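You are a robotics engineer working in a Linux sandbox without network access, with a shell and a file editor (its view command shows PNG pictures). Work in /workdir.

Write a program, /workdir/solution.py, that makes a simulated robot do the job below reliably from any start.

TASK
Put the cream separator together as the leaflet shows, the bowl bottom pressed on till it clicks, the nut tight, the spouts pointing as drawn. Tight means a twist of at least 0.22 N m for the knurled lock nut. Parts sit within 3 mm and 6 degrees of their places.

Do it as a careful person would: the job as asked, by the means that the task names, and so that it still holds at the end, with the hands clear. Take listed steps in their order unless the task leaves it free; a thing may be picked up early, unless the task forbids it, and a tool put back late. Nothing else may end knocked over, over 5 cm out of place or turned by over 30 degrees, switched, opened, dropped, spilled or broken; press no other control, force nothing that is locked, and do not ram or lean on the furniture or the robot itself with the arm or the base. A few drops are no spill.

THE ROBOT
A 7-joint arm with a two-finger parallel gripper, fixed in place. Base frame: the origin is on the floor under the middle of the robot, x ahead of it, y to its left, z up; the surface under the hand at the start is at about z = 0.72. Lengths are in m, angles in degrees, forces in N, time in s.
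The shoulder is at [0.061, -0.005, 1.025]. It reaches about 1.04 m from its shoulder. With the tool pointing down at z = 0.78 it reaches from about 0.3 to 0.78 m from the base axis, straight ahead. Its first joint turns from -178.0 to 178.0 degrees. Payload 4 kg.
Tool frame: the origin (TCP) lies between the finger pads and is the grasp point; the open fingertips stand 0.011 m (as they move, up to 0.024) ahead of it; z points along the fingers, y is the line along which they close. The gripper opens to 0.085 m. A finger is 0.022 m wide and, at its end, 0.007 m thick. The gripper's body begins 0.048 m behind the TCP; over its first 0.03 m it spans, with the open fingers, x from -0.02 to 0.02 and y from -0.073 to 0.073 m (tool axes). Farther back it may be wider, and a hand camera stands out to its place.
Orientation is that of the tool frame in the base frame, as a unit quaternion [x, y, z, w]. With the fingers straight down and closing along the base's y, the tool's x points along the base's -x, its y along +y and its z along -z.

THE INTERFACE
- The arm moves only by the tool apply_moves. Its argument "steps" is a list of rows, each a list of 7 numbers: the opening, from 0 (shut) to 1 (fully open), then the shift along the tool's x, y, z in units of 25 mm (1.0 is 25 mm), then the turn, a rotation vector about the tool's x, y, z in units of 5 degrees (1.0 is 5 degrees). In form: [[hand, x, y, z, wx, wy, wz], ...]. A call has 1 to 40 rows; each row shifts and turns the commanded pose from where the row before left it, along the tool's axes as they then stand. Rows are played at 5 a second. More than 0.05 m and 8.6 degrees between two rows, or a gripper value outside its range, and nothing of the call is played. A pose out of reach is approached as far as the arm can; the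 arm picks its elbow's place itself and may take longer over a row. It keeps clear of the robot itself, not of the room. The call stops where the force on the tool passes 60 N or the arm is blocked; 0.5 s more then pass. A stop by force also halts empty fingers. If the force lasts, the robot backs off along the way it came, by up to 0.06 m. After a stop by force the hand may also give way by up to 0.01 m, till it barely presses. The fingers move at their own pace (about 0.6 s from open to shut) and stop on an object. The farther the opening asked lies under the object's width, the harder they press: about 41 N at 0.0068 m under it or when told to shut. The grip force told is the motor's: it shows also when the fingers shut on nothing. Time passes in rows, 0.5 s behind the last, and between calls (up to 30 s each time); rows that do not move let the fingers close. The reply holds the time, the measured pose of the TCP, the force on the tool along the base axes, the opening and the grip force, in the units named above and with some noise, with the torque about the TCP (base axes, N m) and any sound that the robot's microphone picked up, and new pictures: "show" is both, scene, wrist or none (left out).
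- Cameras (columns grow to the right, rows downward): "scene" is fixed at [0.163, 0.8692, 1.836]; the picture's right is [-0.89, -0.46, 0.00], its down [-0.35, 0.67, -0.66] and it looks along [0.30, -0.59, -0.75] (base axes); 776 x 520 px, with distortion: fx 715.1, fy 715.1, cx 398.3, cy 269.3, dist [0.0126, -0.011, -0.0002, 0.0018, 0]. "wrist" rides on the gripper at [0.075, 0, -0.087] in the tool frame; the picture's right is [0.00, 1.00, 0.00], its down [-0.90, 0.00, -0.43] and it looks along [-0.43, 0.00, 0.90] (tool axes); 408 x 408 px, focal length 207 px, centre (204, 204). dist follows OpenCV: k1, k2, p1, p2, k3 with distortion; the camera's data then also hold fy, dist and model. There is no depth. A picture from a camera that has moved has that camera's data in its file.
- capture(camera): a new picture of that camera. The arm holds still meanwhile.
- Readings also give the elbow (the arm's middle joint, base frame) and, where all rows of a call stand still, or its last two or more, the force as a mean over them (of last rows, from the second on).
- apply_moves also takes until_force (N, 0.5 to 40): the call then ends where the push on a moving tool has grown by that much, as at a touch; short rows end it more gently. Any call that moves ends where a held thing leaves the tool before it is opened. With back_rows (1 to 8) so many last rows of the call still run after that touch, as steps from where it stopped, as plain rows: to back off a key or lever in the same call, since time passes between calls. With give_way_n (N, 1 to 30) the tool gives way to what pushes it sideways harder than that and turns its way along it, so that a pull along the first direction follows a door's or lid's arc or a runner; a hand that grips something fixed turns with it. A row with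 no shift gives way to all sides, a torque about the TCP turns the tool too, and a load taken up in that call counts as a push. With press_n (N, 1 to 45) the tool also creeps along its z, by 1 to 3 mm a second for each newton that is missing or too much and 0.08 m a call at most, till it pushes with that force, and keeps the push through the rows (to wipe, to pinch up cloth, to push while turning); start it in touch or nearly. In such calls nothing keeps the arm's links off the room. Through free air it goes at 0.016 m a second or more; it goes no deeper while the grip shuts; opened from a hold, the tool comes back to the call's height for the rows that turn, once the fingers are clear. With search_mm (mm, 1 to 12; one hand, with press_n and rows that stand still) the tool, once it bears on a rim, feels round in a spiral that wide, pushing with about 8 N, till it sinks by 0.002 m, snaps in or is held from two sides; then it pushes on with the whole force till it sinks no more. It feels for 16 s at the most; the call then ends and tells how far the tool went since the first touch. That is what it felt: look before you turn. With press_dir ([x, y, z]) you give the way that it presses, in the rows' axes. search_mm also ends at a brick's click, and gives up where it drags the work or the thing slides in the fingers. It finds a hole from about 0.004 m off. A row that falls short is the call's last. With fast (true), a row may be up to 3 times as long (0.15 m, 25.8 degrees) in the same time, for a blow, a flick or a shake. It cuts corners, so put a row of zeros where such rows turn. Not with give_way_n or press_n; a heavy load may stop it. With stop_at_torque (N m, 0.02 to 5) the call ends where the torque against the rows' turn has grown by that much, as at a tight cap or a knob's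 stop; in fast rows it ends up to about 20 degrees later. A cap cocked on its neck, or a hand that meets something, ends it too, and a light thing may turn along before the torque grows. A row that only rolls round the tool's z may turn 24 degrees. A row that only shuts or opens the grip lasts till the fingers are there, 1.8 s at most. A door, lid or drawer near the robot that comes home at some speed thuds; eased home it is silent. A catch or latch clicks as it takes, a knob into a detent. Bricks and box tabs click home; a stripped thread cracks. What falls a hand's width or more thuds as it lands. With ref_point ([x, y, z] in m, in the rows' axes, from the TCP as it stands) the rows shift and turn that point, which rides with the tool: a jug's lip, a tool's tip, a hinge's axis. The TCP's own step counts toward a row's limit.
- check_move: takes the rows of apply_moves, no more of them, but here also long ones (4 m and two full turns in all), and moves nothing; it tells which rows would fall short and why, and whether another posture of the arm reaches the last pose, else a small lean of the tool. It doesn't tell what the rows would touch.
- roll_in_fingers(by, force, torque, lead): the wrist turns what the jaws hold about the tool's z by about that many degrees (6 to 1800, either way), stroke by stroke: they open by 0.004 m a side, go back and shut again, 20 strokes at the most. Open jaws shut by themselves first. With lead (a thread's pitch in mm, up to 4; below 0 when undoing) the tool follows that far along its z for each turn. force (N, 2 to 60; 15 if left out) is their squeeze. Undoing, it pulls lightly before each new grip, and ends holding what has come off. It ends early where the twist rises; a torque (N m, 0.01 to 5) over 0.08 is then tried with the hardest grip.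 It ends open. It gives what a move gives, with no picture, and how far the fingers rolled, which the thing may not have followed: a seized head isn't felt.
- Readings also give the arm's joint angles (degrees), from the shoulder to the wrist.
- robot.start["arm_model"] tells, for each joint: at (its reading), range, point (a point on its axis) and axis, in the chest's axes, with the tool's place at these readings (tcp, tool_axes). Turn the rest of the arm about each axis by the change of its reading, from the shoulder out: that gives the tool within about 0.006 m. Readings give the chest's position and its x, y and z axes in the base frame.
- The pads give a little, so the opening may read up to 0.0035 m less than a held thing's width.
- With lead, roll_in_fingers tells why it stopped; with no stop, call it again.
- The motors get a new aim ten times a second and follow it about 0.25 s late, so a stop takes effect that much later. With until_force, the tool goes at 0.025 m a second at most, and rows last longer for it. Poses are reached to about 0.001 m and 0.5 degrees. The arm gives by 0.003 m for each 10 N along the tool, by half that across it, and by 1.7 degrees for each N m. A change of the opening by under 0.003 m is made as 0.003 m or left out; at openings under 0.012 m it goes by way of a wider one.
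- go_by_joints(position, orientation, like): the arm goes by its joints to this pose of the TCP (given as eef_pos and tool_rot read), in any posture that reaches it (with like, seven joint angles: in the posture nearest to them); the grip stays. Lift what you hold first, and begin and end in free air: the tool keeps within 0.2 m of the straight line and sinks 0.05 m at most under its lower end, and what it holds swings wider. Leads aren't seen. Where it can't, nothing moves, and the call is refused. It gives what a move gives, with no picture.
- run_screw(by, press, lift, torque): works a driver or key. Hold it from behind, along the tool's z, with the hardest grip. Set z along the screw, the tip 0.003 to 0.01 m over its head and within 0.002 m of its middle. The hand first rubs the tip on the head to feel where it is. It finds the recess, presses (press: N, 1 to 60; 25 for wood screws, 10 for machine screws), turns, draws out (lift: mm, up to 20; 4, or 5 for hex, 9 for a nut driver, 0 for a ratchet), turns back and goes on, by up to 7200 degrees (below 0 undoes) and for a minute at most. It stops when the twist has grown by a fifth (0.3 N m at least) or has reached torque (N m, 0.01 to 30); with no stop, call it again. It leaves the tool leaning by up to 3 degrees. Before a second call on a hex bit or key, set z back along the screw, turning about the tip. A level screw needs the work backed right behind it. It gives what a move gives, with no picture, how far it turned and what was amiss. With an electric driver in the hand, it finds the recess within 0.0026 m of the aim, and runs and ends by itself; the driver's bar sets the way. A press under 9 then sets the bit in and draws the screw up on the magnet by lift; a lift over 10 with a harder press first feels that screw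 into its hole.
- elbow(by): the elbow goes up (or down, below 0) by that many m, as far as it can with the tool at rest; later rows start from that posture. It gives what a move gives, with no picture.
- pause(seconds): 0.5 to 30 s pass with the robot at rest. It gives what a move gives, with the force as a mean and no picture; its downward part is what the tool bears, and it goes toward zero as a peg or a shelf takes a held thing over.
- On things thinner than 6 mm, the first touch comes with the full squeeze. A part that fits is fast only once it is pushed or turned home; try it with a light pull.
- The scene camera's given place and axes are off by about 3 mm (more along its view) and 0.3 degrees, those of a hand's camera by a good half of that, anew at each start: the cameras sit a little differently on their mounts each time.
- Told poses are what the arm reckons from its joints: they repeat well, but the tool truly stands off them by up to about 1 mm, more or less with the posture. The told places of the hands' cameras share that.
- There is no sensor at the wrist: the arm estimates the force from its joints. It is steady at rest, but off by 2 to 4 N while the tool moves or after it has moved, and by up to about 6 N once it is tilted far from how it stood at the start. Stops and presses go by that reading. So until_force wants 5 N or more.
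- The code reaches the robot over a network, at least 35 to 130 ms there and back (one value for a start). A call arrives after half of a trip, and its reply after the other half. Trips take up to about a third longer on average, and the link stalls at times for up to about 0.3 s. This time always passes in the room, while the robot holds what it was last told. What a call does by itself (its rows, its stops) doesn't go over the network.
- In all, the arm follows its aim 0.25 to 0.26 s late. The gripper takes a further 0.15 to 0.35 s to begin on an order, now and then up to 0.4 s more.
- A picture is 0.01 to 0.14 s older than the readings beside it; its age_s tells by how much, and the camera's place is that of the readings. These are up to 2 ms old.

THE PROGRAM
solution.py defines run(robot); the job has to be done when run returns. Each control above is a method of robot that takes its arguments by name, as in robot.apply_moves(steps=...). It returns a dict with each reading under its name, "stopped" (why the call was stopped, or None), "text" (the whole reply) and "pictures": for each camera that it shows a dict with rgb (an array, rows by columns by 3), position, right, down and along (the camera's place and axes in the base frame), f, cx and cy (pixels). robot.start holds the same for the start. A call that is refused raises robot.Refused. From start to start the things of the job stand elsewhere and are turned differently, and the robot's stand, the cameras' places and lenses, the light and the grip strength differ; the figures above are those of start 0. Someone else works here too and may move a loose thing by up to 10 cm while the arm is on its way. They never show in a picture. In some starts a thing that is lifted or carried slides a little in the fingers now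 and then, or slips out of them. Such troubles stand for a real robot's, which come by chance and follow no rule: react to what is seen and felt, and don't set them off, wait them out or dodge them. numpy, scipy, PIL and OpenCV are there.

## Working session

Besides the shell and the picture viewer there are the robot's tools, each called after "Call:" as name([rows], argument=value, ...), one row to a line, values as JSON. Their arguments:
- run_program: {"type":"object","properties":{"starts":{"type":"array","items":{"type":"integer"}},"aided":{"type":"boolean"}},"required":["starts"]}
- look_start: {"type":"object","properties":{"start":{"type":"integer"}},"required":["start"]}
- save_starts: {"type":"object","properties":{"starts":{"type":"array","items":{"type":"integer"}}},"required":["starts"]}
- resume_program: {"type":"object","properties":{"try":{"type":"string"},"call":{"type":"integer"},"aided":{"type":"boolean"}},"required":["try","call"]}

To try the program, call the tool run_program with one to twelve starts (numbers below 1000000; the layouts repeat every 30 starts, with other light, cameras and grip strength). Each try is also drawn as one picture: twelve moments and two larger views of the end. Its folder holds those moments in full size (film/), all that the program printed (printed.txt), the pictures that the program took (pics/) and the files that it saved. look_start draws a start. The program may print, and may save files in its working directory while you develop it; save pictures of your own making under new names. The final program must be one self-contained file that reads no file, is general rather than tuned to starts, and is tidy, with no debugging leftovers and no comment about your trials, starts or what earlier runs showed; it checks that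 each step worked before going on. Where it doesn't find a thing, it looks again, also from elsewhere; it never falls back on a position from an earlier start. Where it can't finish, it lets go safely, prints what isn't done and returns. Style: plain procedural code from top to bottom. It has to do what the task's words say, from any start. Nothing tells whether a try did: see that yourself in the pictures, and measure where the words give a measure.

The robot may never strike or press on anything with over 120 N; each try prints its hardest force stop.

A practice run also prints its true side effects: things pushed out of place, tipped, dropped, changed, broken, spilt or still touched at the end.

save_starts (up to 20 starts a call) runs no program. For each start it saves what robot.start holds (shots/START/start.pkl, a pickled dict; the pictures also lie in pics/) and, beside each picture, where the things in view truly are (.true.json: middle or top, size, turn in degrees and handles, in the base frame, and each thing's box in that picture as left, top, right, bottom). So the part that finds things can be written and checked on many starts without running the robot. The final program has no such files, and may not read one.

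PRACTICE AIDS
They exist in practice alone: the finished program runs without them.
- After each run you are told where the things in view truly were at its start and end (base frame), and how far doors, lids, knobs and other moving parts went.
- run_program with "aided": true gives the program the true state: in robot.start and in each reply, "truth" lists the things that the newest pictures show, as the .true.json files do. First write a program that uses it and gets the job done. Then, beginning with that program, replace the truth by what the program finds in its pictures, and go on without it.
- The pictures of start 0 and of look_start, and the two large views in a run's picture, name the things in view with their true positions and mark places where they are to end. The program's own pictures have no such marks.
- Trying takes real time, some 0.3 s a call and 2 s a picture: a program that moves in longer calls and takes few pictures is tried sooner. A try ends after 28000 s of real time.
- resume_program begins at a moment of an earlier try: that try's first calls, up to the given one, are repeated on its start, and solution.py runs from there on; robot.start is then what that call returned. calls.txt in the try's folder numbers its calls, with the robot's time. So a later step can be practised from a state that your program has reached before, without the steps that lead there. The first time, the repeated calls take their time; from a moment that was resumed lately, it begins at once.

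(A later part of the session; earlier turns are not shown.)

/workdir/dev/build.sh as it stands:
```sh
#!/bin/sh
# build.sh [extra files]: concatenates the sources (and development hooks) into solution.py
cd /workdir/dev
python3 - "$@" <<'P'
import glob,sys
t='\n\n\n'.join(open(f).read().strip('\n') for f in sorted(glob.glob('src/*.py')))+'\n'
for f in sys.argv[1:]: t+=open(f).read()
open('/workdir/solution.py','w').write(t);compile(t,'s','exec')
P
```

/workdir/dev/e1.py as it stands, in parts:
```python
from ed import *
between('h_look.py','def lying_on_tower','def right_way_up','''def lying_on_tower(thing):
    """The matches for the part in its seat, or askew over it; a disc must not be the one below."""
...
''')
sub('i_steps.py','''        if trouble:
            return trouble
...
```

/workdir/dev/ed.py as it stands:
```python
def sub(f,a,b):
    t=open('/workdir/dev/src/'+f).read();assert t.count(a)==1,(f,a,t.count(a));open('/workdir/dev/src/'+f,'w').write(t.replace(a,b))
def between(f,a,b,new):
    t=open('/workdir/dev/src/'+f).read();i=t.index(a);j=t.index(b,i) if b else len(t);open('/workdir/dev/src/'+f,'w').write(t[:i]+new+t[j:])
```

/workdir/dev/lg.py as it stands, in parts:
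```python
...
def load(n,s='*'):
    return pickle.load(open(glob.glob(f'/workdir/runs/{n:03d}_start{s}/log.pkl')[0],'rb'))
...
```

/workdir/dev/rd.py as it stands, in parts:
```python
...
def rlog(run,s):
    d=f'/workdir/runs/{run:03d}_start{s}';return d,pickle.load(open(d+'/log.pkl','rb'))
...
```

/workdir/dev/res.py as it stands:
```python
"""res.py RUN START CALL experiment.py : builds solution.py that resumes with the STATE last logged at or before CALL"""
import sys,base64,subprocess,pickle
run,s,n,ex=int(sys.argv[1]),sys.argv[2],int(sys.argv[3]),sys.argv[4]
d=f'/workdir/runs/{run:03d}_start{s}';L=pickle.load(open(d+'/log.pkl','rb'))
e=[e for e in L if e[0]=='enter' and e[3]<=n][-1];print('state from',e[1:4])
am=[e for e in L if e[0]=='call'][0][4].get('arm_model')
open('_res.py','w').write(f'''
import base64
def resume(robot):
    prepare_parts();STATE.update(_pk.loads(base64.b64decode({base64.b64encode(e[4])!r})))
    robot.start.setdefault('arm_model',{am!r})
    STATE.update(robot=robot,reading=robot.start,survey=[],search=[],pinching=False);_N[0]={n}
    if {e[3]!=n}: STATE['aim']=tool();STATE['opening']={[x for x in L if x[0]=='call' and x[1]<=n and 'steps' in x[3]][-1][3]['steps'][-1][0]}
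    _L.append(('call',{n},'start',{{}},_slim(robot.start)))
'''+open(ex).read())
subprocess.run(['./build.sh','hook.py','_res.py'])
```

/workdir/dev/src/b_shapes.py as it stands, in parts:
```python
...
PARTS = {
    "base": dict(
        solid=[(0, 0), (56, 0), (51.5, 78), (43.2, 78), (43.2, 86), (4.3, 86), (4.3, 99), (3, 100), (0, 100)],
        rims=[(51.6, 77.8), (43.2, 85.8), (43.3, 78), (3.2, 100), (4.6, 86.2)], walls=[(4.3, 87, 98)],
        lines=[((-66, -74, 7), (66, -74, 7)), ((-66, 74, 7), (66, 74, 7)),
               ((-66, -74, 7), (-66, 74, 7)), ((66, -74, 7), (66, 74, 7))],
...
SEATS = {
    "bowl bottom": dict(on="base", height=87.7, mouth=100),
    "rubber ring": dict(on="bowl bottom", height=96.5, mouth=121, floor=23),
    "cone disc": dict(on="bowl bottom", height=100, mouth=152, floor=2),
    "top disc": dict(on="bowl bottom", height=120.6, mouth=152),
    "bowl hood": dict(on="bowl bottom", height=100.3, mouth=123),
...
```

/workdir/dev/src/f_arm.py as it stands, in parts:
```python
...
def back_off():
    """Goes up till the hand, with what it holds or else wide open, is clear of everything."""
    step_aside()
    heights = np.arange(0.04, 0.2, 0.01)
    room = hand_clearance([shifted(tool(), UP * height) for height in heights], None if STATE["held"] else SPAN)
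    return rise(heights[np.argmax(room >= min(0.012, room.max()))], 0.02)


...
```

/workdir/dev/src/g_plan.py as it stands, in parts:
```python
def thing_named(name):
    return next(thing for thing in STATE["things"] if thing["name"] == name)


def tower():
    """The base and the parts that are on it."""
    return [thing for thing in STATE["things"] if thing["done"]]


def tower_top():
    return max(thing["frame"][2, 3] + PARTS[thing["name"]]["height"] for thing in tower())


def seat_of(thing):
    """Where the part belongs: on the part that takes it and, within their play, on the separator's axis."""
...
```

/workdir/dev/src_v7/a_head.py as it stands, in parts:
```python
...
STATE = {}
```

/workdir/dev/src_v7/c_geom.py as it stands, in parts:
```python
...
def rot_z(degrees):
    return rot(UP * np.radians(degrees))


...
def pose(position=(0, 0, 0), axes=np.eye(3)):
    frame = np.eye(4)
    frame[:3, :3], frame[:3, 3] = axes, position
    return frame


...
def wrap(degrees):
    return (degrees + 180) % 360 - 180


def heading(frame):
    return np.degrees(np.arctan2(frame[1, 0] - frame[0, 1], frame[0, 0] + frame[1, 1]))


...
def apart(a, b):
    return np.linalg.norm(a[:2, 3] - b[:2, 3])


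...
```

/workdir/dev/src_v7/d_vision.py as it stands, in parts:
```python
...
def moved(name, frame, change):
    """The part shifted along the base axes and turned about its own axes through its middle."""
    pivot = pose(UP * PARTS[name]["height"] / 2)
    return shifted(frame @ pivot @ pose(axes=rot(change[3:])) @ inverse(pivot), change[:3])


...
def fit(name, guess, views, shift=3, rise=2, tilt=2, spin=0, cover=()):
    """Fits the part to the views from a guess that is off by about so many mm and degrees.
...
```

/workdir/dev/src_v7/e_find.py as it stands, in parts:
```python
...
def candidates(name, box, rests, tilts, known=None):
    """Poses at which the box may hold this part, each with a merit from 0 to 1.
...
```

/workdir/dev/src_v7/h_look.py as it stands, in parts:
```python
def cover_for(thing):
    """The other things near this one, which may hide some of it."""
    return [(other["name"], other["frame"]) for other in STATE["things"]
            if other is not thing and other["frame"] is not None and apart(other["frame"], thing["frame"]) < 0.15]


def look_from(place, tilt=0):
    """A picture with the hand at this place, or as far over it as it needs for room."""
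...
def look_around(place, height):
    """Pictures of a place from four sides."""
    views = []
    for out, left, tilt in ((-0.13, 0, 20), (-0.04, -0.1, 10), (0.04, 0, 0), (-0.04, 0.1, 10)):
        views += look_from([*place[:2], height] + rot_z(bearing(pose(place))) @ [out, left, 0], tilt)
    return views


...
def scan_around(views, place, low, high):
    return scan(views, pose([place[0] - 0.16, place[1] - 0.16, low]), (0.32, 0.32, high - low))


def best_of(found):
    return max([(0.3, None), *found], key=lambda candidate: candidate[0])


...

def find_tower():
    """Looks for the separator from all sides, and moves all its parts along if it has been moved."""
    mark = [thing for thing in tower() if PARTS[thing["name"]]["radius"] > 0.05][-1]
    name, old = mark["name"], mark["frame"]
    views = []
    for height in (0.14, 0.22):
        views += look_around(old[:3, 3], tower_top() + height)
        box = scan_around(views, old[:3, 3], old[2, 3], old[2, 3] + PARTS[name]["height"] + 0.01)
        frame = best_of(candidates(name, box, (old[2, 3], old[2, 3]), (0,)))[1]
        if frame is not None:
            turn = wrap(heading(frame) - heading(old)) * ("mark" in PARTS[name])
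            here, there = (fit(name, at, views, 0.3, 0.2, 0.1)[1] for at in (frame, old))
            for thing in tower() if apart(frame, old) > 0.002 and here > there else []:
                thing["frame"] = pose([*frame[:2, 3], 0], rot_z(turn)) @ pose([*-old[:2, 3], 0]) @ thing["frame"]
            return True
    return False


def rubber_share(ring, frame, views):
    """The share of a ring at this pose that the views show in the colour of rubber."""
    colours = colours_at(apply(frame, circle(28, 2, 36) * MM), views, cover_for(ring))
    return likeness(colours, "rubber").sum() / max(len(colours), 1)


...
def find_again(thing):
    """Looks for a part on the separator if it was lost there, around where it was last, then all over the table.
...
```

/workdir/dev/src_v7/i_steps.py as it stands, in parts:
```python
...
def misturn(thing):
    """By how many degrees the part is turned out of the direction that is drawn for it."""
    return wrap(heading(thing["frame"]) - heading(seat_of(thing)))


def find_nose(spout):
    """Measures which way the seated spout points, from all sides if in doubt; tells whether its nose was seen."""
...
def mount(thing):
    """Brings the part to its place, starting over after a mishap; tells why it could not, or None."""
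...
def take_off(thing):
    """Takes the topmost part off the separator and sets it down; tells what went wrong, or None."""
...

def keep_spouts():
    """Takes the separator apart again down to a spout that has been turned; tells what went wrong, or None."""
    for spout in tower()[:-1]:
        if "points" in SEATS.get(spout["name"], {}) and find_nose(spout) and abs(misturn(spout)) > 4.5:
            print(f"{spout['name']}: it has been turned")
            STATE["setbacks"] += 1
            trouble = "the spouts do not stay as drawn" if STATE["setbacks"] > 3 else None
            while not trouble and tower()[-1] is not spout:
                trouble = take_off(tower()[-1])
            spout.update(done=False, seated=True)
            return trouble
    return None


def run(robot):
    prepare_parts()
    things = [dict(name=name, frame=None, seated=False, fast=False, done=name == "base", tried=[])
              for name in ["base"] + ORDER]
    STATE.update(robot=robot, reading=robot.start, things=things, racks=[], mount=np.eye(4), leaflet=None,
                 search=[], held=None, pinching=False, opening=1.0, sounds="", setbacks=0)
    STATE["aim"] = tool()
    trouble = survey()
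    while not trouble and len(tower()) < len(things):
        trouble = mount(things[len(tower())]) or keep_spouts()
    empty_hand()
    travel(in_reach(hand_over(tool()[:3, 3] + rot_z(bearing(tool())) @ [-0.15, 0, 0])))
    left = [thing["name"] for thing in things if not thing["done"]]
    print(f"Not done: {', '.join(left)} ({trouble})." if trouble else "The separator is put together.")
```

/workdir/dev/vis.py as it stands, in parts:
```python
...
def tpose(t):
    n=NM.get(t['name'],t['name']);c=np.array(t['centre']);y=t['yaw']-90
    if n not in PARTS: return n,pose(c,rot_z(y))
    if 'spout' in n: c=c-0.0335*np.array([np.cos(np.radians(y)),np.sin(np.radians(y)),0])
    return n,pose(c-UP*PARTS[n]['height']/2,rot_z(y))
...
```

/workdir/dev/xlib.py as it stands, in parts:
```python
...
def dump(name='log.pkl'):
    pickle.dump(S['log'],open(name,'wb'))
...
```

```bash
cd /workdir/dev; cat offs.py; python3 offs.py 28 38 43 2>&1 | cut -c1-200 | head -40
```

```text
"""offs.py RUNS..: true offsets (mm) of the parts from the base's axis at the end"""
from rd import *
for run in sys.argv[1:]:
  for d in sorted(glob.glob(f'/workdir/runs/{int(run):03d}_start*')):
    try: L=pickle.load(open(d+'/log.pkl','rb'))
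    except: continue
    T={}
    for e in L:
        if e[0]=='call':
            for t in e[4].get('truth') or []:
                n,f=tpose(t);T[n]=f
    if 'base' not in T: continue
    b=T['base'];o=[]
    for n in ('rubber ring','bowl hood','skim milk spout','cream spout','float chamber','float','milk tank','tap pin'):
        v=(T[n]-b)[:2,3]*1000
        if np.hypot(*v)<20: o.append(f"{n.split()[-1][:3] if 'spout' not in n else n[:3]}({v[0]:.0f},{v[1]:.0f})"+(f"{wrap(heading(T[n])-heading(b)-SEATS[n]['points']):+.0f}d" if 'spout' in n else '')+('!' if np.hypot(*v)>2.5 else ''))
    print(d[-11:],' '.join(o))
028_start30 rin(1,1) hoo(0,0) ski(0,1)+0d cre(1,-1)-1d cha(1,0) flo(0,-1) tan(0,0) pin(0,0)
028_start31 rin(0,0) hoo(0,-1) ski(-0,-0)+1d cre(0,-1)+0d cha(0,0) flo(-1,-1) tan(1,-1) pin(0,-1)
028_start32 rin(0,1) hoo(0,-1) ski(0,1)+0d cre(0,-0)+1d cha(1,0) flo(2,0) tan(1,0) pin(0,0)
028_start35 rin(1,1) hoo(1,0) ski(0,2)+0d cre(1,1)+0d cha(0,0) flo(0,0) tan(-1,0) pin(0,0)
028_start38 rin(0,0)
028_start39 rin(0,1) hoo(-1,0) ski(-1,-1)+0d cre(-0,0)+0d cha(0,0) flo(2,0) tan(0,0) pin(0,1)
028_start40 rin(0,-1) hoo(0,0) ski(-0,-0)+1d cre(-1,-1)-1d cha(0,0) flo(1,-1) tan(1,0) pin(1,-1)
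028_start43 rin(-1,1) hoo(0,0) ski(-1,-1)+0d cre(-0,1)+0d cha(-1,0) flo(-2,0) tan(-1,0) pin(-1,1)
028_start57 rin(1,0) hoo(1,-1) ski(-0,-0)+1d cre(0,-0)+1d cha(0,0) flo(0,0) tan(1,-1) pin(0,-1)
028_start58 rin(1,0) hoo(1,0) ski(-1,1)-22d cre(-0,0)+0d cha(-1,0) flo(0,1) tan(0,-1) pin(0,0)
038_start33 rin(0,0) hoo(0,-1) ski(-1,-1)+0d cre(-1,0)+0d cha(0,0) flo(0,0) tan(0,-1) pin(-1,0)
038_start34 rin(-1,1) hoo(0,0) ski(0,1)+2d cre(0,1)+0d cha(0,1) flo(1,1) tan(1,1) pin(0,1)
038_start36 rin(0,1) hoo(0,0) ski(1,-1)+0d cre(0,-0)+1d cha(1,0) flo(2,0) tan(1,0) pin(1,0)
038_start37 rin(0,0) hoo(0,0) ski(1,2)+1d cre(1,0)+0d cha(0,1) flo(1,1) tan(0,1) pin(0,0)
038_start50 rin(0,0) hoo(0,-1) ski(-0,1)+1d cre(1,-1)+0d cha(2,0) flo(2,1) tan(1,1) pin(0,0)
038_start51 rin(0,1) hoo(2,-1) ski(0,-2)+0d cre(1,-0)-2d cha(1,-1) flo(1,0) tan(1,0) pin(1,-1)
038_start52 rin(1,1) hoo(1,0) ski(-0,-0)+1d cre(1,0)+0d cha(1,0) flo(1,1) tan(1,0) pin(1,0)
038_start53 rin(0,1) hoo(0,0) ski(-1,-1)+0d cre(0,1)+1d cha(-1,1) flo(-1,0) tan(0,0) pin(0,0)
038_start54 rin(-1,0) hoo(0,0) ski(-0,-1)+1d cre(0,1)+1d cha(0,0) flo(0,1) tan(0,1) pin(0,1)
038_start55 rin(0,1) hoo(0,0) ski(1,1)+1d cre(0,2)+2d cha(0,2) flo(-1,2) tan(-1,1) pin(-1,0)
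/043_start0 rin(-1,0)
/043_start1 
/043_start2 rin(-10,-6)!
/043_start3 rin(1,1) hoo(1,0) ski(2,-0)-2d cre(2,-0)+1d! cha(2,0) flo(2,0)
/043_start4 rin(1,1) hoo(1,0) ski(-0,-0)+1d cre(0,-1)-1d cha(0,-1) flo(0,-1) tan(-1,-1) pin(0,-1)
/043_start5 rin(0,1)
/043_start7 rin(1,1) hoo(0,0)
/043_start8 rin(-1,0) hoo(1,0) ski(1,-1)+0d cre(1,1)+1d
```

```bash
cd /workdir/dev; python3 - <<'P'
from rd import *
import collections
v=[]
for run in (28,38,43):
  for d in sorted(glob.glob(f'/workdir/runs/{run:03d}_start*')):
    try: L=pickle.load(open(d+'/log.pkl','rb'))
    except: continue
    m=collections.defaultdict(float)
    for e in L:
        if e[0]=='enter' and e[1] in('mount','check'):
            S=pickle.loads(e[4]);T=[t for t in S['things'] if t['done']]
            for t in T[2:]:
                if PARTS[t['name']]['radius']>0.05: m[t['name'][:5]]=max(m[t['name'][:5]],apart(t['frame'],T[1]['frame'])*1000)
    if m: print(d[-11:],{k:round(float(x),1) for k,x in m.items()})
P
```

```text
028_start30 {'skim ': 0.8, 'cream': 0.9, 'float': 0.5, 'milk ': 1.0}
028_start31 {'skim ': 0.5, 'cream': 0.5, 'float': 0.2, 'milk ': 0.6}
028_start32 {'skim ': 0.7, 'cream': 0.8, 'float': 0.3, 'milk ': 0.4}
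028_start35 {'skim ': 1.4, 'cream': 1.0, 'float': 0.3, 'milk ': 1.2}
028_start39 {'skim ': 0.9, 'cream': 0.8, 'float': 0.3, 'milk ': 0.9}
028_start40 {'skim ': 1.0, 'cream': 0.3, 'float': 0.3, 'milk ': 0.6}
028_start43 {'skim ': 0.4, 'cream': 0.6, 'float': 0.7, 'milk ': 0.6}
028_start57 {'skim ': 1.5, 'cream': 0.7, 'float': 0.4, 'milk ': 0.7}
028_start58 {'skim ': 0.4, 'cream': 0.8, 'float': 0.3, 'milk ': 0.5}
038_start33 {'skim ': 0.6, 'cream': 0.2, 'float': 0.4, 'milk ': 0.9}
038_start34 {'skim ': 0.2, 'cream': 0.2, 'float': 0.4, 'milk ': 0.6}
038_start36 {'skim ': 0.6, 'cream': 0.2, 'float': 0.2, 'milk ': 1.2}
038_start37 {'skim ': 0.8, 'cream': 0.7, 'float': 0.7, 'milk ': 1.2}
038_start50 {'skim ': 0.5, 'cream': 0.8, 'float': 0.7, 'milk ': 1.5}
038_start51 {'skim ': 0.4, 'cream': 0.5, 'float': 0.7, 'milk ': 0.9}
038_start52 {'skim ': 0.4, 'cream': 0.6, 'float': 0.5, 'milk ': 1.4}
038_start53 {'skim ': 0.7, 'cream': 0.4, 'float': 0.6, 'milk ': 1.3}
038_start54 {'skim ': 0.6, 'cream': 0.5, 'float': 0.2, 'milk ': 1.2}
038_start55 {'skim ': 0.3, 'cream': 0.6, 'float': 0.6, 'milk ': 1.7}
/043_start3 {'skim ': 0.6, 'cream': 0.7, 'float': 0.3}
/043_start4 {'skim ': 0.3, 'cream': 0.3, 'float': 0.6, 'milk ': 1.9}
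/043_start8 {'skim ': 0.6, 'cream': 0.4, 'float': 0.0}
```

```bash
cd /workdir/dev; python3 - <<'P'
from ed import *
between('h_look.py','def find_tower():','def rubber_share','''def has_moved(thing, shift, views):
    """Whether the views show the thing shifted in this way rather than where it was."""
    here, there = (fit(thing["name"], at, views, 0.3, 0.2, 0.1, 0, cover_for(thing))[1]
                   for at in (shift @ thing["frame"], thing["frame"]))
    return here > there


def find_tower():
    """Looks for the separator from all sides, and notes it if all of it or its topmost wide part has been moved."""
    mark = [thing for thing in tower() if PARTS[thing["name"]]["radius"] > 0.05][-1]
    name, old = mark["name"], mark["frame"]
    views = []
    for height in (0.14, 0.22):
        views += look_around(old[:3, 3], tower_top() + height)
        box = scan_around(views, old[:3, 3], old[2, 3], old[2, 3] + PARTS[name]["height"] + 0.01)
        frame = best_of(candidates(name, box, (old[2, 3], old[2, 3]), (0,)))[1]
        if frame is not None:
            turn = wrap(heading(frame) - heading(old)) * ("mark" in PARTS[name])
            shift = pose([*frame[:2, 3], 0], rot_z(turn)) @ pose([*-old[:2, 3], 0])
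            if apart(frame, old) > 0.002 and has_moved(mark, shift, views):
                whole = apart(frame, old) > 0.006 or has_moved(thing_named("base"), shift, views)
                for thing in tower() if whole else [mark]:
                    thing["frame"] = shift @ thing["frame"]
            return True
    return False


''')
between('i_steps.py','def keep_spouts():','def run(robot)','''def out_of_line(thing):
    """Whether this wide part of the separator has been turned, or pushed off the axis."""
    turned = "points" in SEATS[thing["name"]] and find_nose(thing) and abs(misturn(thing)) > 4.5
    return turned or apart(thing["frame"], thing_named("bowl bottom")["frame"]) > 0.003


def keep_in_line():
    """Takes the separator apart again down to a wide part that is out of line; tells what went wrong, or None."""
    for thing in tower()[1:-1]:
        if PARTS[thing["name"]]["radius"] > 0.05 and out_of_line(thing):
            print(f"{thing['name']}: it has been pushed out of line")
            STATE["setbacks"] += 1
            trouble = "the parts do not stay in line" if STATE["setbacks"] > 3 else None
            while not trouble and tower()[-1] is not thing:
                trouble = take_off(tower()[-1])
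            thing.update(done=False, seated=True)
            return trouble
    return None


''')
sub('i_steps.py','or keep_spouts()','or keep_in_line()')
P
sed -i 's/keep_spouts/keep_in_line/g' towerdrop.py
cat > x8.py <<'P'

def run(robot):
    resume(robot)
    try:
        th=STATE['things'][len(tower())];STATE['held']=None;n=len(tower())+1
        _one=one_go
        def go(t):
            t['n']=t.get('n',0)+1
            if t['n']>6: raise SystemExit
            return _one(t)
        globals()['one_go']=go
        th['frame']=seat_of(th);back_off();find_again(th);trouble=None
        while not trouble and len(tower())<n: trouble=mount(STATE['things'][len(tower())]) or keep_in_line()
        print(trouble);look_from([*seat_of(th)[:2,3]-[0.1,0],1.1])
    finally: _pk.dump(_L,open('log.pkl','wb'))
P
python3 res.py 43 8 575 x8.py
```

```text
state from ('lift', 'float', 566)
```

Call:
resume_program(try="043_start8", call=575, aided=true)

```text
start 8: the program ran to its end; ended at 1521 s after 157 calls; force stops 0; side effects: none; picture: runs/045_start8/film.png
truly, at the start (base frame, m): separator base middle [0.53, 0.065, 0.77], turned -90.0 degrees; rubber ring middle [0.383, 0.331, 0.737], turned -88.0 degrees; cone disc middle [0.38, 0.412, 0.743], turned -88.0 degrees; cone disc middle [0.467, 0.254, 0.743], turned -88.0 degrees; cone disc middle [0.464, 0.335, 0.743], turned -88.0 degrees; cone disc middle [0.461, 0.416, 0.743], turned -88.0 degrees; cone disc middle [0.549, 0.257, 0.743], turned -88.0 degrees; cone disc middle [0.546, 0.338, 0.743], turned -88.0 degrees; top disc middle [0.66, 0.453, 0.738], turned -130.0 degrees; bowl hood middle [0.37, 0.05, 0.743], turned 22.0 degrees; skim milk spout middle [0.445, -0.121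, 0.765], turned -89.0 degrees; cream spout middle [0.418, -0.274, 0.741], turned -179.0 degrees; float chamber middle [0.618, -0.117, 0.744], turned -89.0 degrees; float middle [0.495, 0.519, 0.735], turned 89.0 degrees; milk tank middle [0.628, -0.311, 0.768], turned -171.0 degrees; tap pin middle [0.417, 0.485, 0.776], turned -88.0 degrees
truly, at the end (base frame, m): separator base middle [0.53, 0.065, 0.77], turned -90.0 degrees; skim milk spout middle [0.53, 0.098, 0.836], turned 180.0 degrees; cream spout middle [0.495, 0.064, 0.882], turned -89.0 degrees; float chamber middle [0.529, 0.065, 0.907], turned -66.0 degrees; float middle [0.529, 0.064, 0.908], turned 126.0 degrees; milk tank middle [0.628, -0.311, 0.768], turned -171.0 degrees; tap pin middle [0.417, 0.485, 0.776], turned -88.0 degrees
float chamber: it has been pushed out of line
None
```

```bash
cd /workdir/dev; ./build.sh hook.py
```

```text
(no output)
```

Call:
run_program(starts=[60,61,62,63,64,65,66,67,68,69,70,73], aided=true)

```text
start 60: the program ran to its end; ended at 1537 s after 665 calls; force stops 0; side effects: none; picture: runs/046_start60/film.png
truly, at the start (base frame, m): separator base middle [0.58, -0.085, 0.77], turned -90.0 degrees; rubber ring middle [0.429, 0.169, 0.737], turned -89.0 degrees; cone disc middle [0.427, 0.25, 0.743], turned -89.0 degrees; cone disc middle [0.511, 0.09, 0.743], turned -89.0 degrees; cone disc middle [0.51, 0.171, 0.743], turned -89.0 degrees; cone disc middle [0.508, 0.252, 0.743], turned -89.0 degrees; cone disc middle [0.593, 0.091, 0.743], turned -89.0 degrees; cone disc middle [0.592, 0.172, 0.743], turned -89.0 degrees; top disc middle [0.574, 0.395, 0.731], turned 178.0 degrees; bowl hood middle [0.674,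 0.093, 0.75], turned -89.0 degrees; skim milk spout middle [0.491, -0.276, 0.765], turned -85.0 degrees; cream spout middle [0.5, -0.507, 0.741], turned 175.0 degrees; float chamber middle [0.664, -0.261, 0.744], turned -85.0 degrees; float middle [0.667, 0.304, 0.735], turned 106.0 degrees; milk tank middle [0.713, -0.496, 0.766], turned -173.0 degrees; tap pin middle [0.466, 0.322, 0.776], turned -89.0 degrees
truly, at the end (base frame, m): separator base middle [0.58, -0.085, 0.77], turned -90.0 degrees; skim milk spout middle [0.579, -0.053, 0.836], turned -179.0 degrees; cream spout middle [0.545, -0.085, 0.882], turned -91.0 degrees; float chamber middle [0.579, -0.085, 0.907], turned -19.0 degrees; milk tank middle [0.58, -0.084, 0.959], turned -136.0 degrees; tap pin middle [0.58, -0.085, 0.974], turned -134.0 degrees
rubber ring: stopped in row 3: the held thing left the tool; the commanded pose is now the measured one
bowl hood: the held thing left the tool; the commanded pose is now the measured one
float chamber: it did not come along
tap pin: the held thing left the tool; the commanded pose is now the measured one
tap pin: it was set down to be taken anew
The separator is put together.

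start 61: the program ran to its end; ended at 1043 s after 512 calls; force stops 0; side effects: none; picture: runs/046_start61/film.png
truly, at the start (base frame, m): separator base middle [0.63, -0.035, 0.77], turned -90.0 degrees; rubber ring middle [0.471, 0.233, 0.737], turned -91.0 degrees; cone disc middle [0.473, 0.314, 0.743], turned -91.0 degrees; cone disc middle [0.551, 0.151, 0.743], turned -91.0 degrees; cone disc middle [0.552, 0.232, 0.743], turned -91.0 degrees; cone disc middle [0.554, 0.313, 0.743], turned -91.0 degrees; cone disc middle [0.633, 0.15, 0.743], turned -91.0 degrees; cone disc middle [0.634, 0.231, 0.743], turned -91.0 degrees; top disc middle [0.519, 0.04, 0.731], turned 82.0 degrees; bowl hood middle [0.714, 0.149, 0.75], turned -91.0 degrees; skim milk spout middle [0.514, -0.271, 0.765], turned -78.0 degrees; cream spout middle [0.516, -0.427, 0.741], turned -168.0 degrees; float chamber middle [0.684, -0.236, 0.744], turned -78.0 degrees; float middle [0.764, 0.391, 0.734], turned 84.0 degrees; milk tank middle [0.754, -0.477, 0.767], turned 123.0 degrees; tap pin middle [0.514, 0.385, 0.776], turned -91.0 degrees
truly, at the end (base frame, m): separator base middle [0.63, -0.035, 0.77], turned -90.0 degrees; skim milk spout middle [0.629, -0.002, 0.836], turned -179.0 degrees; cream spout middle [0.597, -0.034, 0.882], turned -91.0 degrees; float chamber middle [0.63, -0.035, 0.907], turned -65.0 degrees; milk tank middle [0.631, -0.035, 0.959], turned 163.0 degrees; tap pin middle [0.63, -0.035, 0.974], turned -138.0 degrees
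The separator is put together.

start 62: the program ran to its end; ended at 1043 s after 492 calls; force stops 0; side effects: none; picture: runs/046_start62/film.png
truly, at the start (base frame, m): separator base middle [0.53, 0.015, 0.77], turned -90.0 degrees; rubber ring middle [0.378, 0.278, 0.737], turned -90.0 degrees; cone disc middle [0.378, 0.359, 0.743], turned -90.0 degrees; cone disc middle [0.459, 0.197, 0.743], turned -90.0 degrees; cone disc middle [0.459, 0.278, 0.743], turned -90.0 degrees; cone disc middle [0.459, 0.359, 0.743], turned -90.0 degrees; cone disc middle [0.541, 0.197, 0.743], turned -90.0 degrees; cone disc middle [0.541, 0.278, 0.743], turned -90.0 degrees; top disc middle [0.481, 0.513, 0.731], turned -150.0 degrees; bowl hood middle [0.622, 0.197, 0.75], turned -90.0 degrees; skim milk spout middle [0.438, -0.195, 0.765], turned -87.0 degrees; cream spout middle [0.408, -0.394, 0.741], turned 99.0 degrees; float chamber middle [0.611, -0.186, 0.744], turned -87.0 degrees; float middle [0.376, 0.529, 0.728], turned 55.0 degrees; milk tank middle [0.659, -0.39, 0.768], turned 108.0 degrees; tap pin middle [0.418, 0.43, 0.776], turned -90.0 degrees
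truly, at the end (base frame, m): separator base middle [0.53, 0.015, 0.77], turned -90.0 degrees; skim milk spout middle [0.529, 0.048, 0.836], turned -179.0 degrees; cream spout middle [0.498, 0.015, 0.882], turned -89.0 degrees; float chamber middle [0.53, 0.015, 0.907], turned -70.0 degrees; milk tank middle [0.531, 0.016, 0.959], turned 136.0 degrees; tap pin middle [0.531, 0.015, 0.974], turned -132.0 degrees
The separator is put together.

start 63: the program ran to its end; ended at 1169 s after 551 calls; force stops 0; side effects: none; picture: runs/046_start63/film.png
truly, at the start (base frame, m): separator base middle [0.53, 0.065, 0.77], turned -90.0 degrees; rubber ring middle [0.362, 0.322, 0.737], turned -87.0 degrees; cone disc middle [0.358, 0.403, 0.743], turned -87.0 degrees; cone disc middle [0.447, 0.245, 0.743], turned -87.0 degrees; cone disc middle [0.443, 0.326, 0.743], turned -87.0 degrees; cone disc middle [0.439, 0.407, 0.743], turned -87.0 degrees; cone disc middle [0.529, 0.249, 0.743], turned -87.0 degrees; cone disc middle [0.525, 0.33, 0.743], turned -87.0 degrees; top disc middle [0.596, 0.505, 0.738], turned 149.0 degrees; bowl hood middle [0.61, 0.253, 0.75], turned -87.0 degrees; skim milk spout middle [0.449, -0.152, 0.765], turned -92.0 degrees; cream spout middle [0.389, -0.411, 0.74], turned -67.0 degrees; float chamber middle [0.76, -0.033, 0.737], turned -60.0 degrees; float middle [0.636, 0.365, 0.735], turned -51.0 degrees; milk tank middle [0.619, -0.335, 0.768], turned 165.0 degrees; tap pin middle [0.395, 0.476, 0.776], turned -87.0 degrees
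truly, at the end (base frame, m): separator base middle [0.531, 0.065, 0.77], turned -90.0 degrees; skim milk spout middle [0.53, 0.099, 0.836], turned -180.0 degrees; cream spout middle [0.497, 0.065, 0.882], turned -90.0 degrees; float chamber middle [0.531, 0.065, 0.907], turned -52.0 degrees; milk tank middle [0.531, 0.065, 0.959], turned -155.0 degrees; tap pin middle [0.531, 0.066, 0.974], turned -139.0 degrees
rubber ring: it does not sit right
The separator is put together.

start 64: the program ran to its end; ended at 1103 s after 516 calls; force stops 0; side effects: none; picture: runs/046_start64/film.png
truly, at the start (base frame, m): separator base middle [0.63, 0.115, 0.77], turned -90.0 degrees; rubber ring middle [0.478, 0.378, 0.737], turned -90.0 degrees; cone disc middle [0.478, 0.459, 0.743], turned -90.0 degrees; cone disc middle [0.559, 0.297, 0.743], turned -90.0 degrees; cone disc middle [0.559, 0.378, 0.743], turned -90.0 degrees; cone disc middle [0.559, 0.459, 0.743], turned -90.0 degrees; cone disc middle [0.641, 0.297, 0.743], turned -90.0 degrees; cone disc middle [0.641, 0.378, 0.743], turned -90.0 degrees; top disc middle [0.455, 0.598, 0.731], turned -162.0 degrees; bowl hood middle [0.722, 0.297, 0.75], turned -90.0 degrees; skim milk spout middle [0.535, -0.065, 0.765], turned -88.0 degrees; cream spout middle [0.513, -0.271, 0.741], turned 176.0 degrees; float chamber middle [0.708, -0.059, 0.744], turned -88.0 degrees; float middle [0.72, 0.412, 0.735], turned -49.0 degrees; milk tank middle [0.723, -0.318, 0.767], turned 79.0 degrees; tap pin middle [0.518, 0.53, 0.776], turned -90.0 degrees
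truly, at the end (base frame, m): separator base middle [0.63, 0.115, 0.77], turned -90.0 degrees; skim milk spout middle [0.63, 0.147, 0.836], turned -180.0 degrees; cream spout middle [0.597, 0.115, 0.882], turned -90.0 degrees; float chamber middle [0.631, 0.115, 0.907], turned -77.0 degrees; milk tank middle [0.631, 0.115, 0.959], turned 80.0 degrees; tap pin middle [0.63, 0.115, 0.974], turned -123.0 degrees
lock nut: it is not where it was
The separator is put together.

start 65: the program ran to its end; ended at 1293 s after 604 calls; force stops 0; side effects: none; picture: runs/046_start65/film.png
truly, at the start (base frame, m): separator base middle [0.58, -0.035, 0.77], turned -90.0 degrees; rubber ring middle [0.428, 0.228, 0.737], turned -90.0 degrees; cone disc middle [0.428, 0.309, 0.743], turned -90.0 degrees; cone disc middle [0.509, 0.147, 0.743], turned -90.0 degrees; cone disc middle [0.509, 0.228, 0.743], turned -90.0 degrees; cone disc middle [0.509, 0.309, 0.743], turned -90.0 degrees; cone disc middle [0.591, 0.147, 0.743], turned -90.0 degrees; cone disc middle [0.591, 0.228, 0.743], turned -90.0 degrees; top disc middle [0.57, 0.393, 0.738], turned 161.0 degrees; bowl hood middle [0.672, 0.147, 0.75], turned -90.0 degrees; skim milk spout middle [0.473, -0.258, 0.765], turned -82.0 degrees; cream spout middle [0.417, -0.489, 0.741], turned -9.0 degrees; float chamber middle [0.781, -0.152, 0.737], turned 1.0 degrees; float middle [0.709, 0.373, 0.735], turned 122.0 degrees; milk tank middle [0.612, -0.438, 0.768], turned -6.0 degrees; tap pin middle [0.468, 0.38, 0.776], turned -90.0 degrees
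truly, at the end (base frame, m): separator base middle [0.58, -0.035, 0.77], turned -90.0 degrees; skim milk spout middle [0.58, -0.001, 0.836], turned -180.0 degrees; cream spout middle [0.547, -0.035, 0.882], turned -91.0 degrees; float chamber middle [0.58, -0.036, 0.907], turned 28.0 degrees; milk tank middle [0.581, -0.035, 0.959], turned 21.0 degrees; tap pin middle [0.581, -0.035, 0.974], turned -138.0 degrees
bowl bottom: it is not where it was
rubber ring: the held thing left the tool; the commanded pose is now the measured one
bowl hood: stopped in row 3: the held thing left the tool; the commanded pose is now the measured one
lock nut: it did not come along
The separator is put together.

start 66: the program ran to its end; ended at 1034 s after 499 calls; force stops 0; side effects: none; picture: runs/046_start66/film.png
truly, at the start (base frame, m): separator base middle [0.53, 0.015, 0.77], turned -90.0 degrees; rubber ring middle [0.394, 0.283, 0.737], turned -89.0 degrees; cone disc middle [0.392, 0.364, 0.743], turned -89.0 degrees; cone disc middle [0.477, 0.204, 0.743], turned -89.0 degrees; cone disc middle [0.475, 0.285, 0.743], turned -89.0 degrees; cone disc middle [0.473, 0.366, 0.743], turned -89.0 degrees; cone disc middle [0.559, 0.206, 0.743], turned -89.0 degrees; cone disc middle [0.557, 0.287, 0.743], turned -89.0 degrees; top disc middle [0.369, 0.503, 0.731], turned 67.0 degrees; bowl hood middle [0.64, 0.208, 0.75], turned -89.0 degrees; skim milk spout middle [0.44, -0.208, 0.765], turned -86.0 degrees; cream spout middle [0.449, -0.451, 0.741], turned -9.0 degrees; float chamber middle [0.613, -0.195, 0.744], turned -86.0 degrees; float middle [0.558, 0.485, 0.733], turned 171.0 degrees; milk tank middle [0.693, -0.408, 0.766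], turned -76.0 degrees; tap pin middle [0.43, 0.436, 0.776], turned -89.0 degrees
truly, at the end (base frame, m): separator base middle [0.53, 0.015, 0.77], turned -90.0 degrees; skim milk spout middle [0.53, 0.047, 0.836], turned 180.0 degrees; cream spout middle [0.497, 0.014, 0.882], turned -90.0 degrees; float chamber middle [0.529, 0.015, 0.907], turned -70.0 degrees; milk tank middle [0.53, 0.015, 0.959], turned -70.0 degrees; tap pin middle [0.529, 0.016, 0.974], turned -131.0 degrees
The separator is put together.

start 67: the program ran to its end; ended at 1039 s after 494 calls; force stops 0; side effects: none; picture: runs/046_start67/film.png
truly, at the start (base frame, m): separator base middle [0.58, 0.115, 0.77], turned -90.0 degrees; rubber ring middle [0.428, 0.378, 0.737], turned -90.0 degrees; cone disc middle [0.428, 0.459, 0.743], turned -90.0 degrees; cone disc middle [0.509, 0.297, 0.743], turned -90.0 degrees; cone disc middle [0.509, 0.378, 0.743], turned -90.0 degrees; cone disc middle [0.509, 0.459, 0.743], turned -90.0 degrees; cone disc middle [0.591, 0.297, 0.743], turned -90.0 degrees; cone disc middle [0.591, 0.378, 0.743], turned -90.0 degrees; top disc middle [0.451, 0.608, 0.731], turned 40.0 degrees; bowl hood middle [0.654, 0.544, 0.75], turned -88.0 degrees; skim milk spout middle [0.465, -0.108, 0.765], turned -85.0 degrees; cream spout middle [0.422, -0.291, 0.741], turned -8.0 degrees; float chamber middle [0.764, 0.084, 0.737], turned 96.0 degrees; float middle [0.709, 0.419, 0.735], turned 0.0 degrees; milk tank middle [0.673, -0.314, 0.768], turned -165.0 degrees; tap pin middle [0.468, 0.53, 0.776], turned -90.0 degrees
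truly, at the end (base frame, m): separator base middle [0.581, 0.115, 0.77], turned -90.0 degrees; skim milk spout middle [0.581, 0.149, 0.836], turned 179.0 degrees; cream spout middle [0.548, 0.115, 0.882], turned -90.0 degrees; float chamber middle [0.581, 0.115, 0.907], turned 109.0 degrees; milk tank middle [0.58, 0.114, 0.959], turned -123.0 degrees; tap pin middle [0.58, 0.115, 0.974], turned -122.0 degrees
The separator is put together.

start 68: the program ran to its end; ended at 1156 s after 542 calls; force stops 0; side effects: none; picture: runs/046_start68/film.png
truly, at the start (base frame, m): separator base middle [0.53, 0.065, 0.77], turned -90.0 degrees; rubber ring middle [0.383, 0.331, 0.737], turned -88.0 degrees; cone disc middle [0.38, 0.412, 0.743], turned -88.0 degrees; cone disc middle [0.467, 0.254, 0.743], turned -88.0 degrees; cone disc middle [0.464, 0.335, 0.743], turned -88.0 degrees; cone disc middle [0.461, 0.416, 0.743], turned -88.0 degrees; cone disc middle [0.549, 0.257, 0.743], turned -88.0 degrees; cone disc middle [0.546, 0.338, 0.743], turned -88.0 degrees; top disc middle [0.66, 0.453, 0.738], turned -130.0 degrees; bowl hood middle [0.37, 0.05, 0.743], turned 22.0 degrees; skim milk spout middle [0.445, -0.121, 0.765], turned -89.0 degrees; cream spout middle [0.418, -0.274, 0.741], turned -179.0 degrees; float chamber middle [0.618, -0.117, 0.744], turned -89.0 degrees; float middle [0.495, 0.519, 0.735], turned 89.0 degrees; milk tank middle [0.628, -0.311, 0.768], turned -171.0 degrees; tap pin middle [0.417, 0.485, 0.776], turned -88.0 degrees
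truly, at the end (base frame, m): separator base middle [0.53, 0.065, 0.77], turned -90.0 degrees; skim milk spout middle [0.529, 0.099, 0.836], turned -179.0 degrees; cream spout middle [0.497, 0.066, 0.882], turned -89.0 degrees; float chamber middle [0.532, 0.065, 0.907], turned -67.0 degrees; milk tank middle [0.532, 0.065, 0.959], turned -128.0 degrees; tap pin middle [0.531, 0.065, 0.974], turned -124.0 degrees
lock nut: it is not where it was
The separator is put together.

start 69: the program ran to its end; ended at 1379 s after 631 calls; force stops 0; side effects: none; picture: runs/046_start69/film.png
truly, at the start (base frame, m): separator base middle [0.58, 0.115, 0.77], turned -90.0 degrees; rubber ring middle [0.428, 0.378, 0.737], turned -90.0 degrees; cone disc middle [0.428, 0.459, 0.743], turned -90.0 degrees; cone disc middle [0.509, 0.297, 0.743], turned -90.0 degrees; cone disc middle [0.509, 0.378, 0.743], turned -90.0 degrees; cone disc middle [0.509, 0.459, 0.743], turned -90.0 degrees; cone disc middle [0.591, 0.297, 0.743], turned -90.0 degrees; cone disc middle [0.591, 0.378, 0.743], turned -90.0 degrees; top disc middle [0.702, 0.524, 0.738], turned 55.0 degrees; bowl hood middle [0.672, 0.297, 0.75], turned -90.0 degrees; skim milk spout middle [0.493, -0.083, 0.765], turned -95.0 degrees; cream spout middle [0.424, -0.258, 0.741], turned 51.0 degrees; float chamber middle [0.666, -0.097, 0.744], turned -95.0 degrees; float middle [0.497, 0.617, 0.728], turned -95.0 degrees; milk tank middle [0.675, -0.351, 0.766], turned -60.0 degrees; tap pin middle [0.468, 0.53, 0.776], turned -90.0 degrees
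truly, at the end (base frame, m): separator base middle [0.58, 0.115, 0.77], turned -90.0 degrees; skim milk spout middle [0.581, 0.149, 0.836], turned -180.0 degrees; cream spout middle [0.546, 0.115, 0.882], turned -88.0 degrees; float chamber middle [0.579, 0.117, 0.907], turned -82.0 degrees; milk tank middle [0.58, 0.117, 0.959], turned -27.0 degrees; tap pin middle [0.58, 0.116, 0.974], turned -122.0 degrees
lock nut: it is not where it was
skim milk spout: it has been pushed out of line
The separator is put together.

start 70: the program ran to its end; ended at 1267 s after 575 calls; force stops 0; side effects: none; picture: runs/046_start70/film.png
truly, at the start (base frame, m): separator base middle [0.63, -0.035, 0.77], turned -90.0 degrees; rubber ring middle [0.476, 0.23, 0.737], turned -82.0 degrees; cone disc middle [0.465, 0.31, 0.743], turned -82.0 degrees; cone disc middle [0.568, 0.161, 0.743], turned -82.0 degrees; cone disc middle [0.556, 0.241, 0.743], turned -82.0 degrees; cone disc middle [0.545, 0.322, 0.743], turned -82.0 degrees; cone disc middle [0.649, 0.173, 0.743], turned -82.0 degrees; cone disc middle [0.638, 0.253, 0.743], turned -82.0 degrees; top disc middle [0.425, 0.19, 0.735], turned 144.0 degrees; bowl hood middle [0.729, 0.184, 0.75], turned -82.0 degrees; skim milk spout middle [0.452, -0.145, 0.758], turned -10.0 degrees; cream spout middle [0.551, -0.518, 0.738], turned -20.0 degrees; float chamber middle [0.874, -0.125, 0.737], turned -167.0 degrees; float middle [0.605, 0.43, 0.735], turned 123.0 degrees; milk tank middle [0.746, -0.428, 0.768], turned -176.0 degrees; tap pin middle [0.495, 0.386, 0.776], turned -82.0 degrees
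truly, at the end (base frame, m): separator base middle [0.63, -0.035, 0.77], turned -90.0 degrees; skim milk spout middle [0.63, 0.0, 0.836], turned -179.0 degrees; cream spout middle [0.597, -0.033, 0.882], turned -89.0 degrees; float chamber middle [0.63, -0.031, 0.907], turned -174.0 degrees; milk tank middle [0.63, -0.031, 0.959], turned 178.0 degrees; tap pin middle [0.63, -0.031, 0.974], turned -129.0 degrees
milk tank: it did not go into its seat
milk tank: it did not go into its seat
The separator is put together.

start 73: the program ran to its end; ended at 1035 s after 500 calls; force stops 0; side effects: none; picture: runs/046_start73/film.png
truly, at the start (base frame, m): separator base middle [0.505, 0.315, 0.77], turned -45.0 degrees; rubber ring middle [0.216, 0.408, 0.737], turned -42.0 degrees; cone disc middle [0.156, 0.463, 0.743], turned -42.0 degrees; cone disc middle [0.33, 0.414, 0.743], turned -42.0 degrees; cone disc middle [0.27, 0.468, 0.743], turned -42.0 degrees; cone disc middle [0.21, 0.523, 0.743], turned -42.0 degrees; cone disc middle [0.385, 0.475, 0.743], turned -42.0 degrees; cone disc middle [0.325, 0.529, 0.743], turned -42.0 degrees; top disc middle [0.3, 0.685, 0.738], turned 177.0 degrees; bowl hood middle [0.44, 0.535, 0.75], turned -42.0 degrees; skim milk spout middle [0.58, 0.082, 0.765], turned -46.0 degrees; cream spout middle [0.661, -0.099, 0.741], turned -87.0 degrees; float chamber middle [0.706, 0.202, 0.744], turned -46.0 degrees; float middle [0.373, 0.611, 0.735], turned 132.0 degrees; milk tank middle [0.88, 0.05, 0.768], turned 172.0 degrees; tap pin middle [0.13, 0.54, 0.776], turned -42.0 degrees
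truly, at the end (base frame, m): separator base middle [0.506, 0.315, 0.77], turned -45.0 degrees; skim milk spout middle [0.481, 0.338, 0.836], turned -134.0 degrees; cream spout middle [0.483, 0.292, 0.882], turned -44.0 degrees; float chamber middle [0.507, 0.315, 0.907], turned -25.0 degrees; milk tank middle [0.507, 0.315, 0.959], turned -155.0 degrees; tap pin middle [0.506, 0.315, 0.974], turned -96.0 degrees
The separator is put together.
```

```bash
cd /workdir/dev; python3 offs.py 46; cat > tw.py <<'P'
"""tw.py RUN START a [b]: true offsets of the wide parts from the base's axis, with events and model offsets"""
from rd import *
d,L=rlog(int(sys.argv[1]),sys.argv[2]);a=int(sys.argv[3]);b=int(sys.argv[4]) if len(sys.argv)>4 else 9999;last=None;T={};n=0
N=('skim milk spout','cream spout','float chamber','milk tank')
for e in L:
    if e[0]=='call':
        n=e[1]
        for t in (e[4].get('truth') or []) if e[4].get('pictures') else []:
            k,f=tpose(t);T[k]=f
        if a<=n<=b:
            s=' '.join(f"{k[:3]}({(T[k]-T['base'])[0,3]*1000:.0f},{(T[k]-T['base'])[1,3]*1000:.0f},{T[k][2,3]*1000:.0f})"+(f"{wrap(heading(T[k])-heading(T['base'])-SEATS[k]['points']):+.0f}d" if 'spout' in k else '') for k in N if apart(T[k],T['base'])<0.02)
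            if s!=last: print(n,'TRUE',s);last=s
            if e[4]['stopped'] or 'search_mm' in e[3]: print(n,'   ',e[2][:5],'search'*('search_mm' in e[3]),(e[4]['stopped'] or '')[:50],np.round(e[4]['eef_pos'],4),np.round(e[4]['ft_force'],0))
    if a<=n<=b and e[0]=='say' and e[1].split()[0] in('put','align','find_tower','mount','take_off'): print(n,'  ',e[1][:70])
    if a<=n<=b and e[0]=='enter' and e[1] in('mount','align','grasp','put'):
        S=pickle.loads(e[4]);F={t['name']:t['frame'] for t in S['things']}
        print(n,'  model',e[1],' '.join(f"{k[:3]}({(F[k]-T['base'])[0,3]*1000:.1f},{(F[k]-T['base'])[1,3]*1000:.1f})" for k in ('bowl bottom',)+N if F[k] is not None and apart(F[k],T['base'])<0.02))
P
python3 tw.py 46 70 440 | cut -c1-150
```

```text
046_start60 rin(0,0) hoo(0,-1) ski(-0,-1)+1d cre(-2,-1)-1d cha(-1,0) flo(-1,0) tan(0,1) pin(0,0)
046_start61 rin(0,1) hoo(0,0) ski(-0,-0)+1d cre(0,0)-1d cha(0,0) flo(-1,0) tan(1,0) pin(0,0)
046_start62 rin(0,-1) hoo(1,0) ski(-0,-0)+1d cre(1,1)+1d cha(0,0) flo(1,1) tan(1,1) pin(1,0)
046_start63 rin(0,-1) hoo(1,-1) ski(-1,1)+0d cre(-1,0)+0d cha(0,0) flo(-1,0) tan(0,0) pin(0,1)
046_start64 rin(0,0) hoo(1,-1) ski(0,-2)+0d cre(0,0)+0d cha(1,0) flo(2,1) tan(1,0) pin(0,0)
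046_start65 rin(1,0) hoo(1,-1) ski(0,1)+0d cre(0,-1)-1d cha(0,-1) flo(0,-1) tan(1,0) pin(1,0)
046_start66 rin(0,0) hoo(-1,-1) ski(0,-2)+0d cre(0,-1)+0d cha(-1,0) flo(-1,-1) tan(0,0) pin(-1,1)
046_start67 rin(0,0) hoo(1,-1) ski(-1,1)-1d cre(1,0)+0d cha(0,0) flo(1,0) tan(-1,-1) pin(-1,0)
046_start68 rin(0,0) hoo(1,0) ski(-0,1)+1d cre(0,2)+1d cha(2,0) flo(2,0) tan(2,0) pin(1,0)
046_start69 rin(0,1) hoo(0,0) ski(1,0)+0d cre(-1,1)+2d cha(-1,2) flo(-2,2)! tan(0,2) pin(0,1)
046_start70 rin(0,-1) hoo(1,0) ski(1,2)+1d cre(0,3)+1d! cha(0,4)! flo(0,3)! tan(0,4)! pin(0,4)!
046_start73 rin(1,1) hoo(1,0) ski(-1,-0)+1d cre(0,1)+1d cha(1,0) flo(0,0) tan(1,0) pin(0,0)
440 TRUE ski(0,-1,798)+0d cre(1,0,868)+0d flo(0,0,890)
444 TRUE ski(0,-1,798)+0d cre(1,0,868)+0d flo(0,0,890) mil(2,-2,937)
447     apply  stopped in row 6: the force on the tool changed by [ 0.6088 -0.1083  1.0049] [-1.  2. -1.]
448     apply search stopped in row 10: it sank and bears again, or is  [ 0.608  -0.1064  0.9977] [-2. -1.  1.]
449     apply  stopped in row 3: the force on the tool changed by [ 0.6082 -0.1066  0.9976] [-1.  0.  0.]
450     apply search  [ 0.6089 -0.1059  0.9946] [-2.  0. 10.]
451    put milk tank -> it did not go into its seat cpu 2.2
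453   model put bow(0.2,-0.3) ski(0.1,-0.5) cre(0.8,-0.4) flo(0.2,-0.1) mil(-0.4,-0.2)
455 TRUE ski(1,1,798)+1d cre(1,3,868)+1d flo(1,3,890)
463    find_tower  -> True cpu 4.2
467 TRUE ski(1,1,798)+1d cre(1,3,868)+1d flo(1,3,890) mil(2,1,937)
470     apply  stopped in row 5: the force on the tool changed by [ 0.6081 -0.1064  1.0074] [-1.  0. -0.]
471     apply search stopped in row 10: it sank and bears again, or is  [ 0.6063 -0.1077  1.0007] [-1.  0.  1.]
472     apply  stopped in row 4: the force on the tool changed by [ 0.6062 -0.1079  1.0006] [0. 1. 0.]
473     apply search  [ 0.6067 -0.1062  1.0007] [-2. -3.  7.]
474     apply  stopped in row 4: the force on the tool changed by [ 0.607  -0.1055  1.0007] [-0. -0.  1.]
474    put milk tank -> it did not go into its seat cpu 4.8
478     apply  stopped in row 14: the force on the tool changed b [ 0.4771 -0.3419  0.8128] [-2.  0. -0.]
483 TRUE ski(-0,2,798)+1d cre(0,3,868)+1d flo(0,4,890)
489    find_tower  -> True cpu 2.6
497   model put bow(0.1,2.1) ski(-0.0,1.9) cre(0.7,2.1) flo(0.3,2.7)
497   model grasp bow(0.1,2.1) ski(-0.0,1.9) cre(0.7,2.1) flo(0.3,2.7)
513 TRUE ski(-0,2,798)+1d cre(0,3,868)+1d flo(0,4,890) mil(1,2,938)
516     apply  stopped in row 8: the force on the tool changed by [0.6209 0.0433 1.0008] [-0. -1.  0.]
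517    put milk tank -> None cpu 1.6
520 TRUE ski(-0,1,798)+1d cre(0,3,868)+1d flo(2,2,890) mil(2,3,918)
520   model align bow(0.1,2.1) ski(-0.0,1.9) cre(0.7,2.1) flo(-0.1,2.8) mil(1.8,3.1)
520   model grasp bow(0.1,2.1) ski(-0.0,1.9) cre(0.7,2.1) flo(-0.1,2.8) mil(1.8,3.1)
534 TRUE ski(1,2,798)+1d cre(0,3,868)+1d flo(0,4,890) mil(0,4,918)
534    align milk tank -> None cpu 2.3
534    mount milk tank -> None cpu 27.0
542   model mount bow(0.1,2.1) ski(-0.0,1.9) cre(0.7,2.1) flo(-0.1,2.8) mil(-0.7,3.7)
542   model put bow(0.1,2.1) ski(-0.0,1.9) cre(0.7,2.1) flo(-0.1,2.8) mil(-0.7,3.7)
542   model grasp bow(0.1,2.1) ski(-0.0,1.9) cre(0.7,2.1) flo(-0.1,2.8) mil(-0.7,3.7)
561     apply  stopped in row 11: the force on the tool changed b [ 0.6296 -0.0316  1.0288] [-1.  1.  3.]
562    put tap pin -> None cpu 2.9
565    mount tap pin -> None cpu 3.1
```

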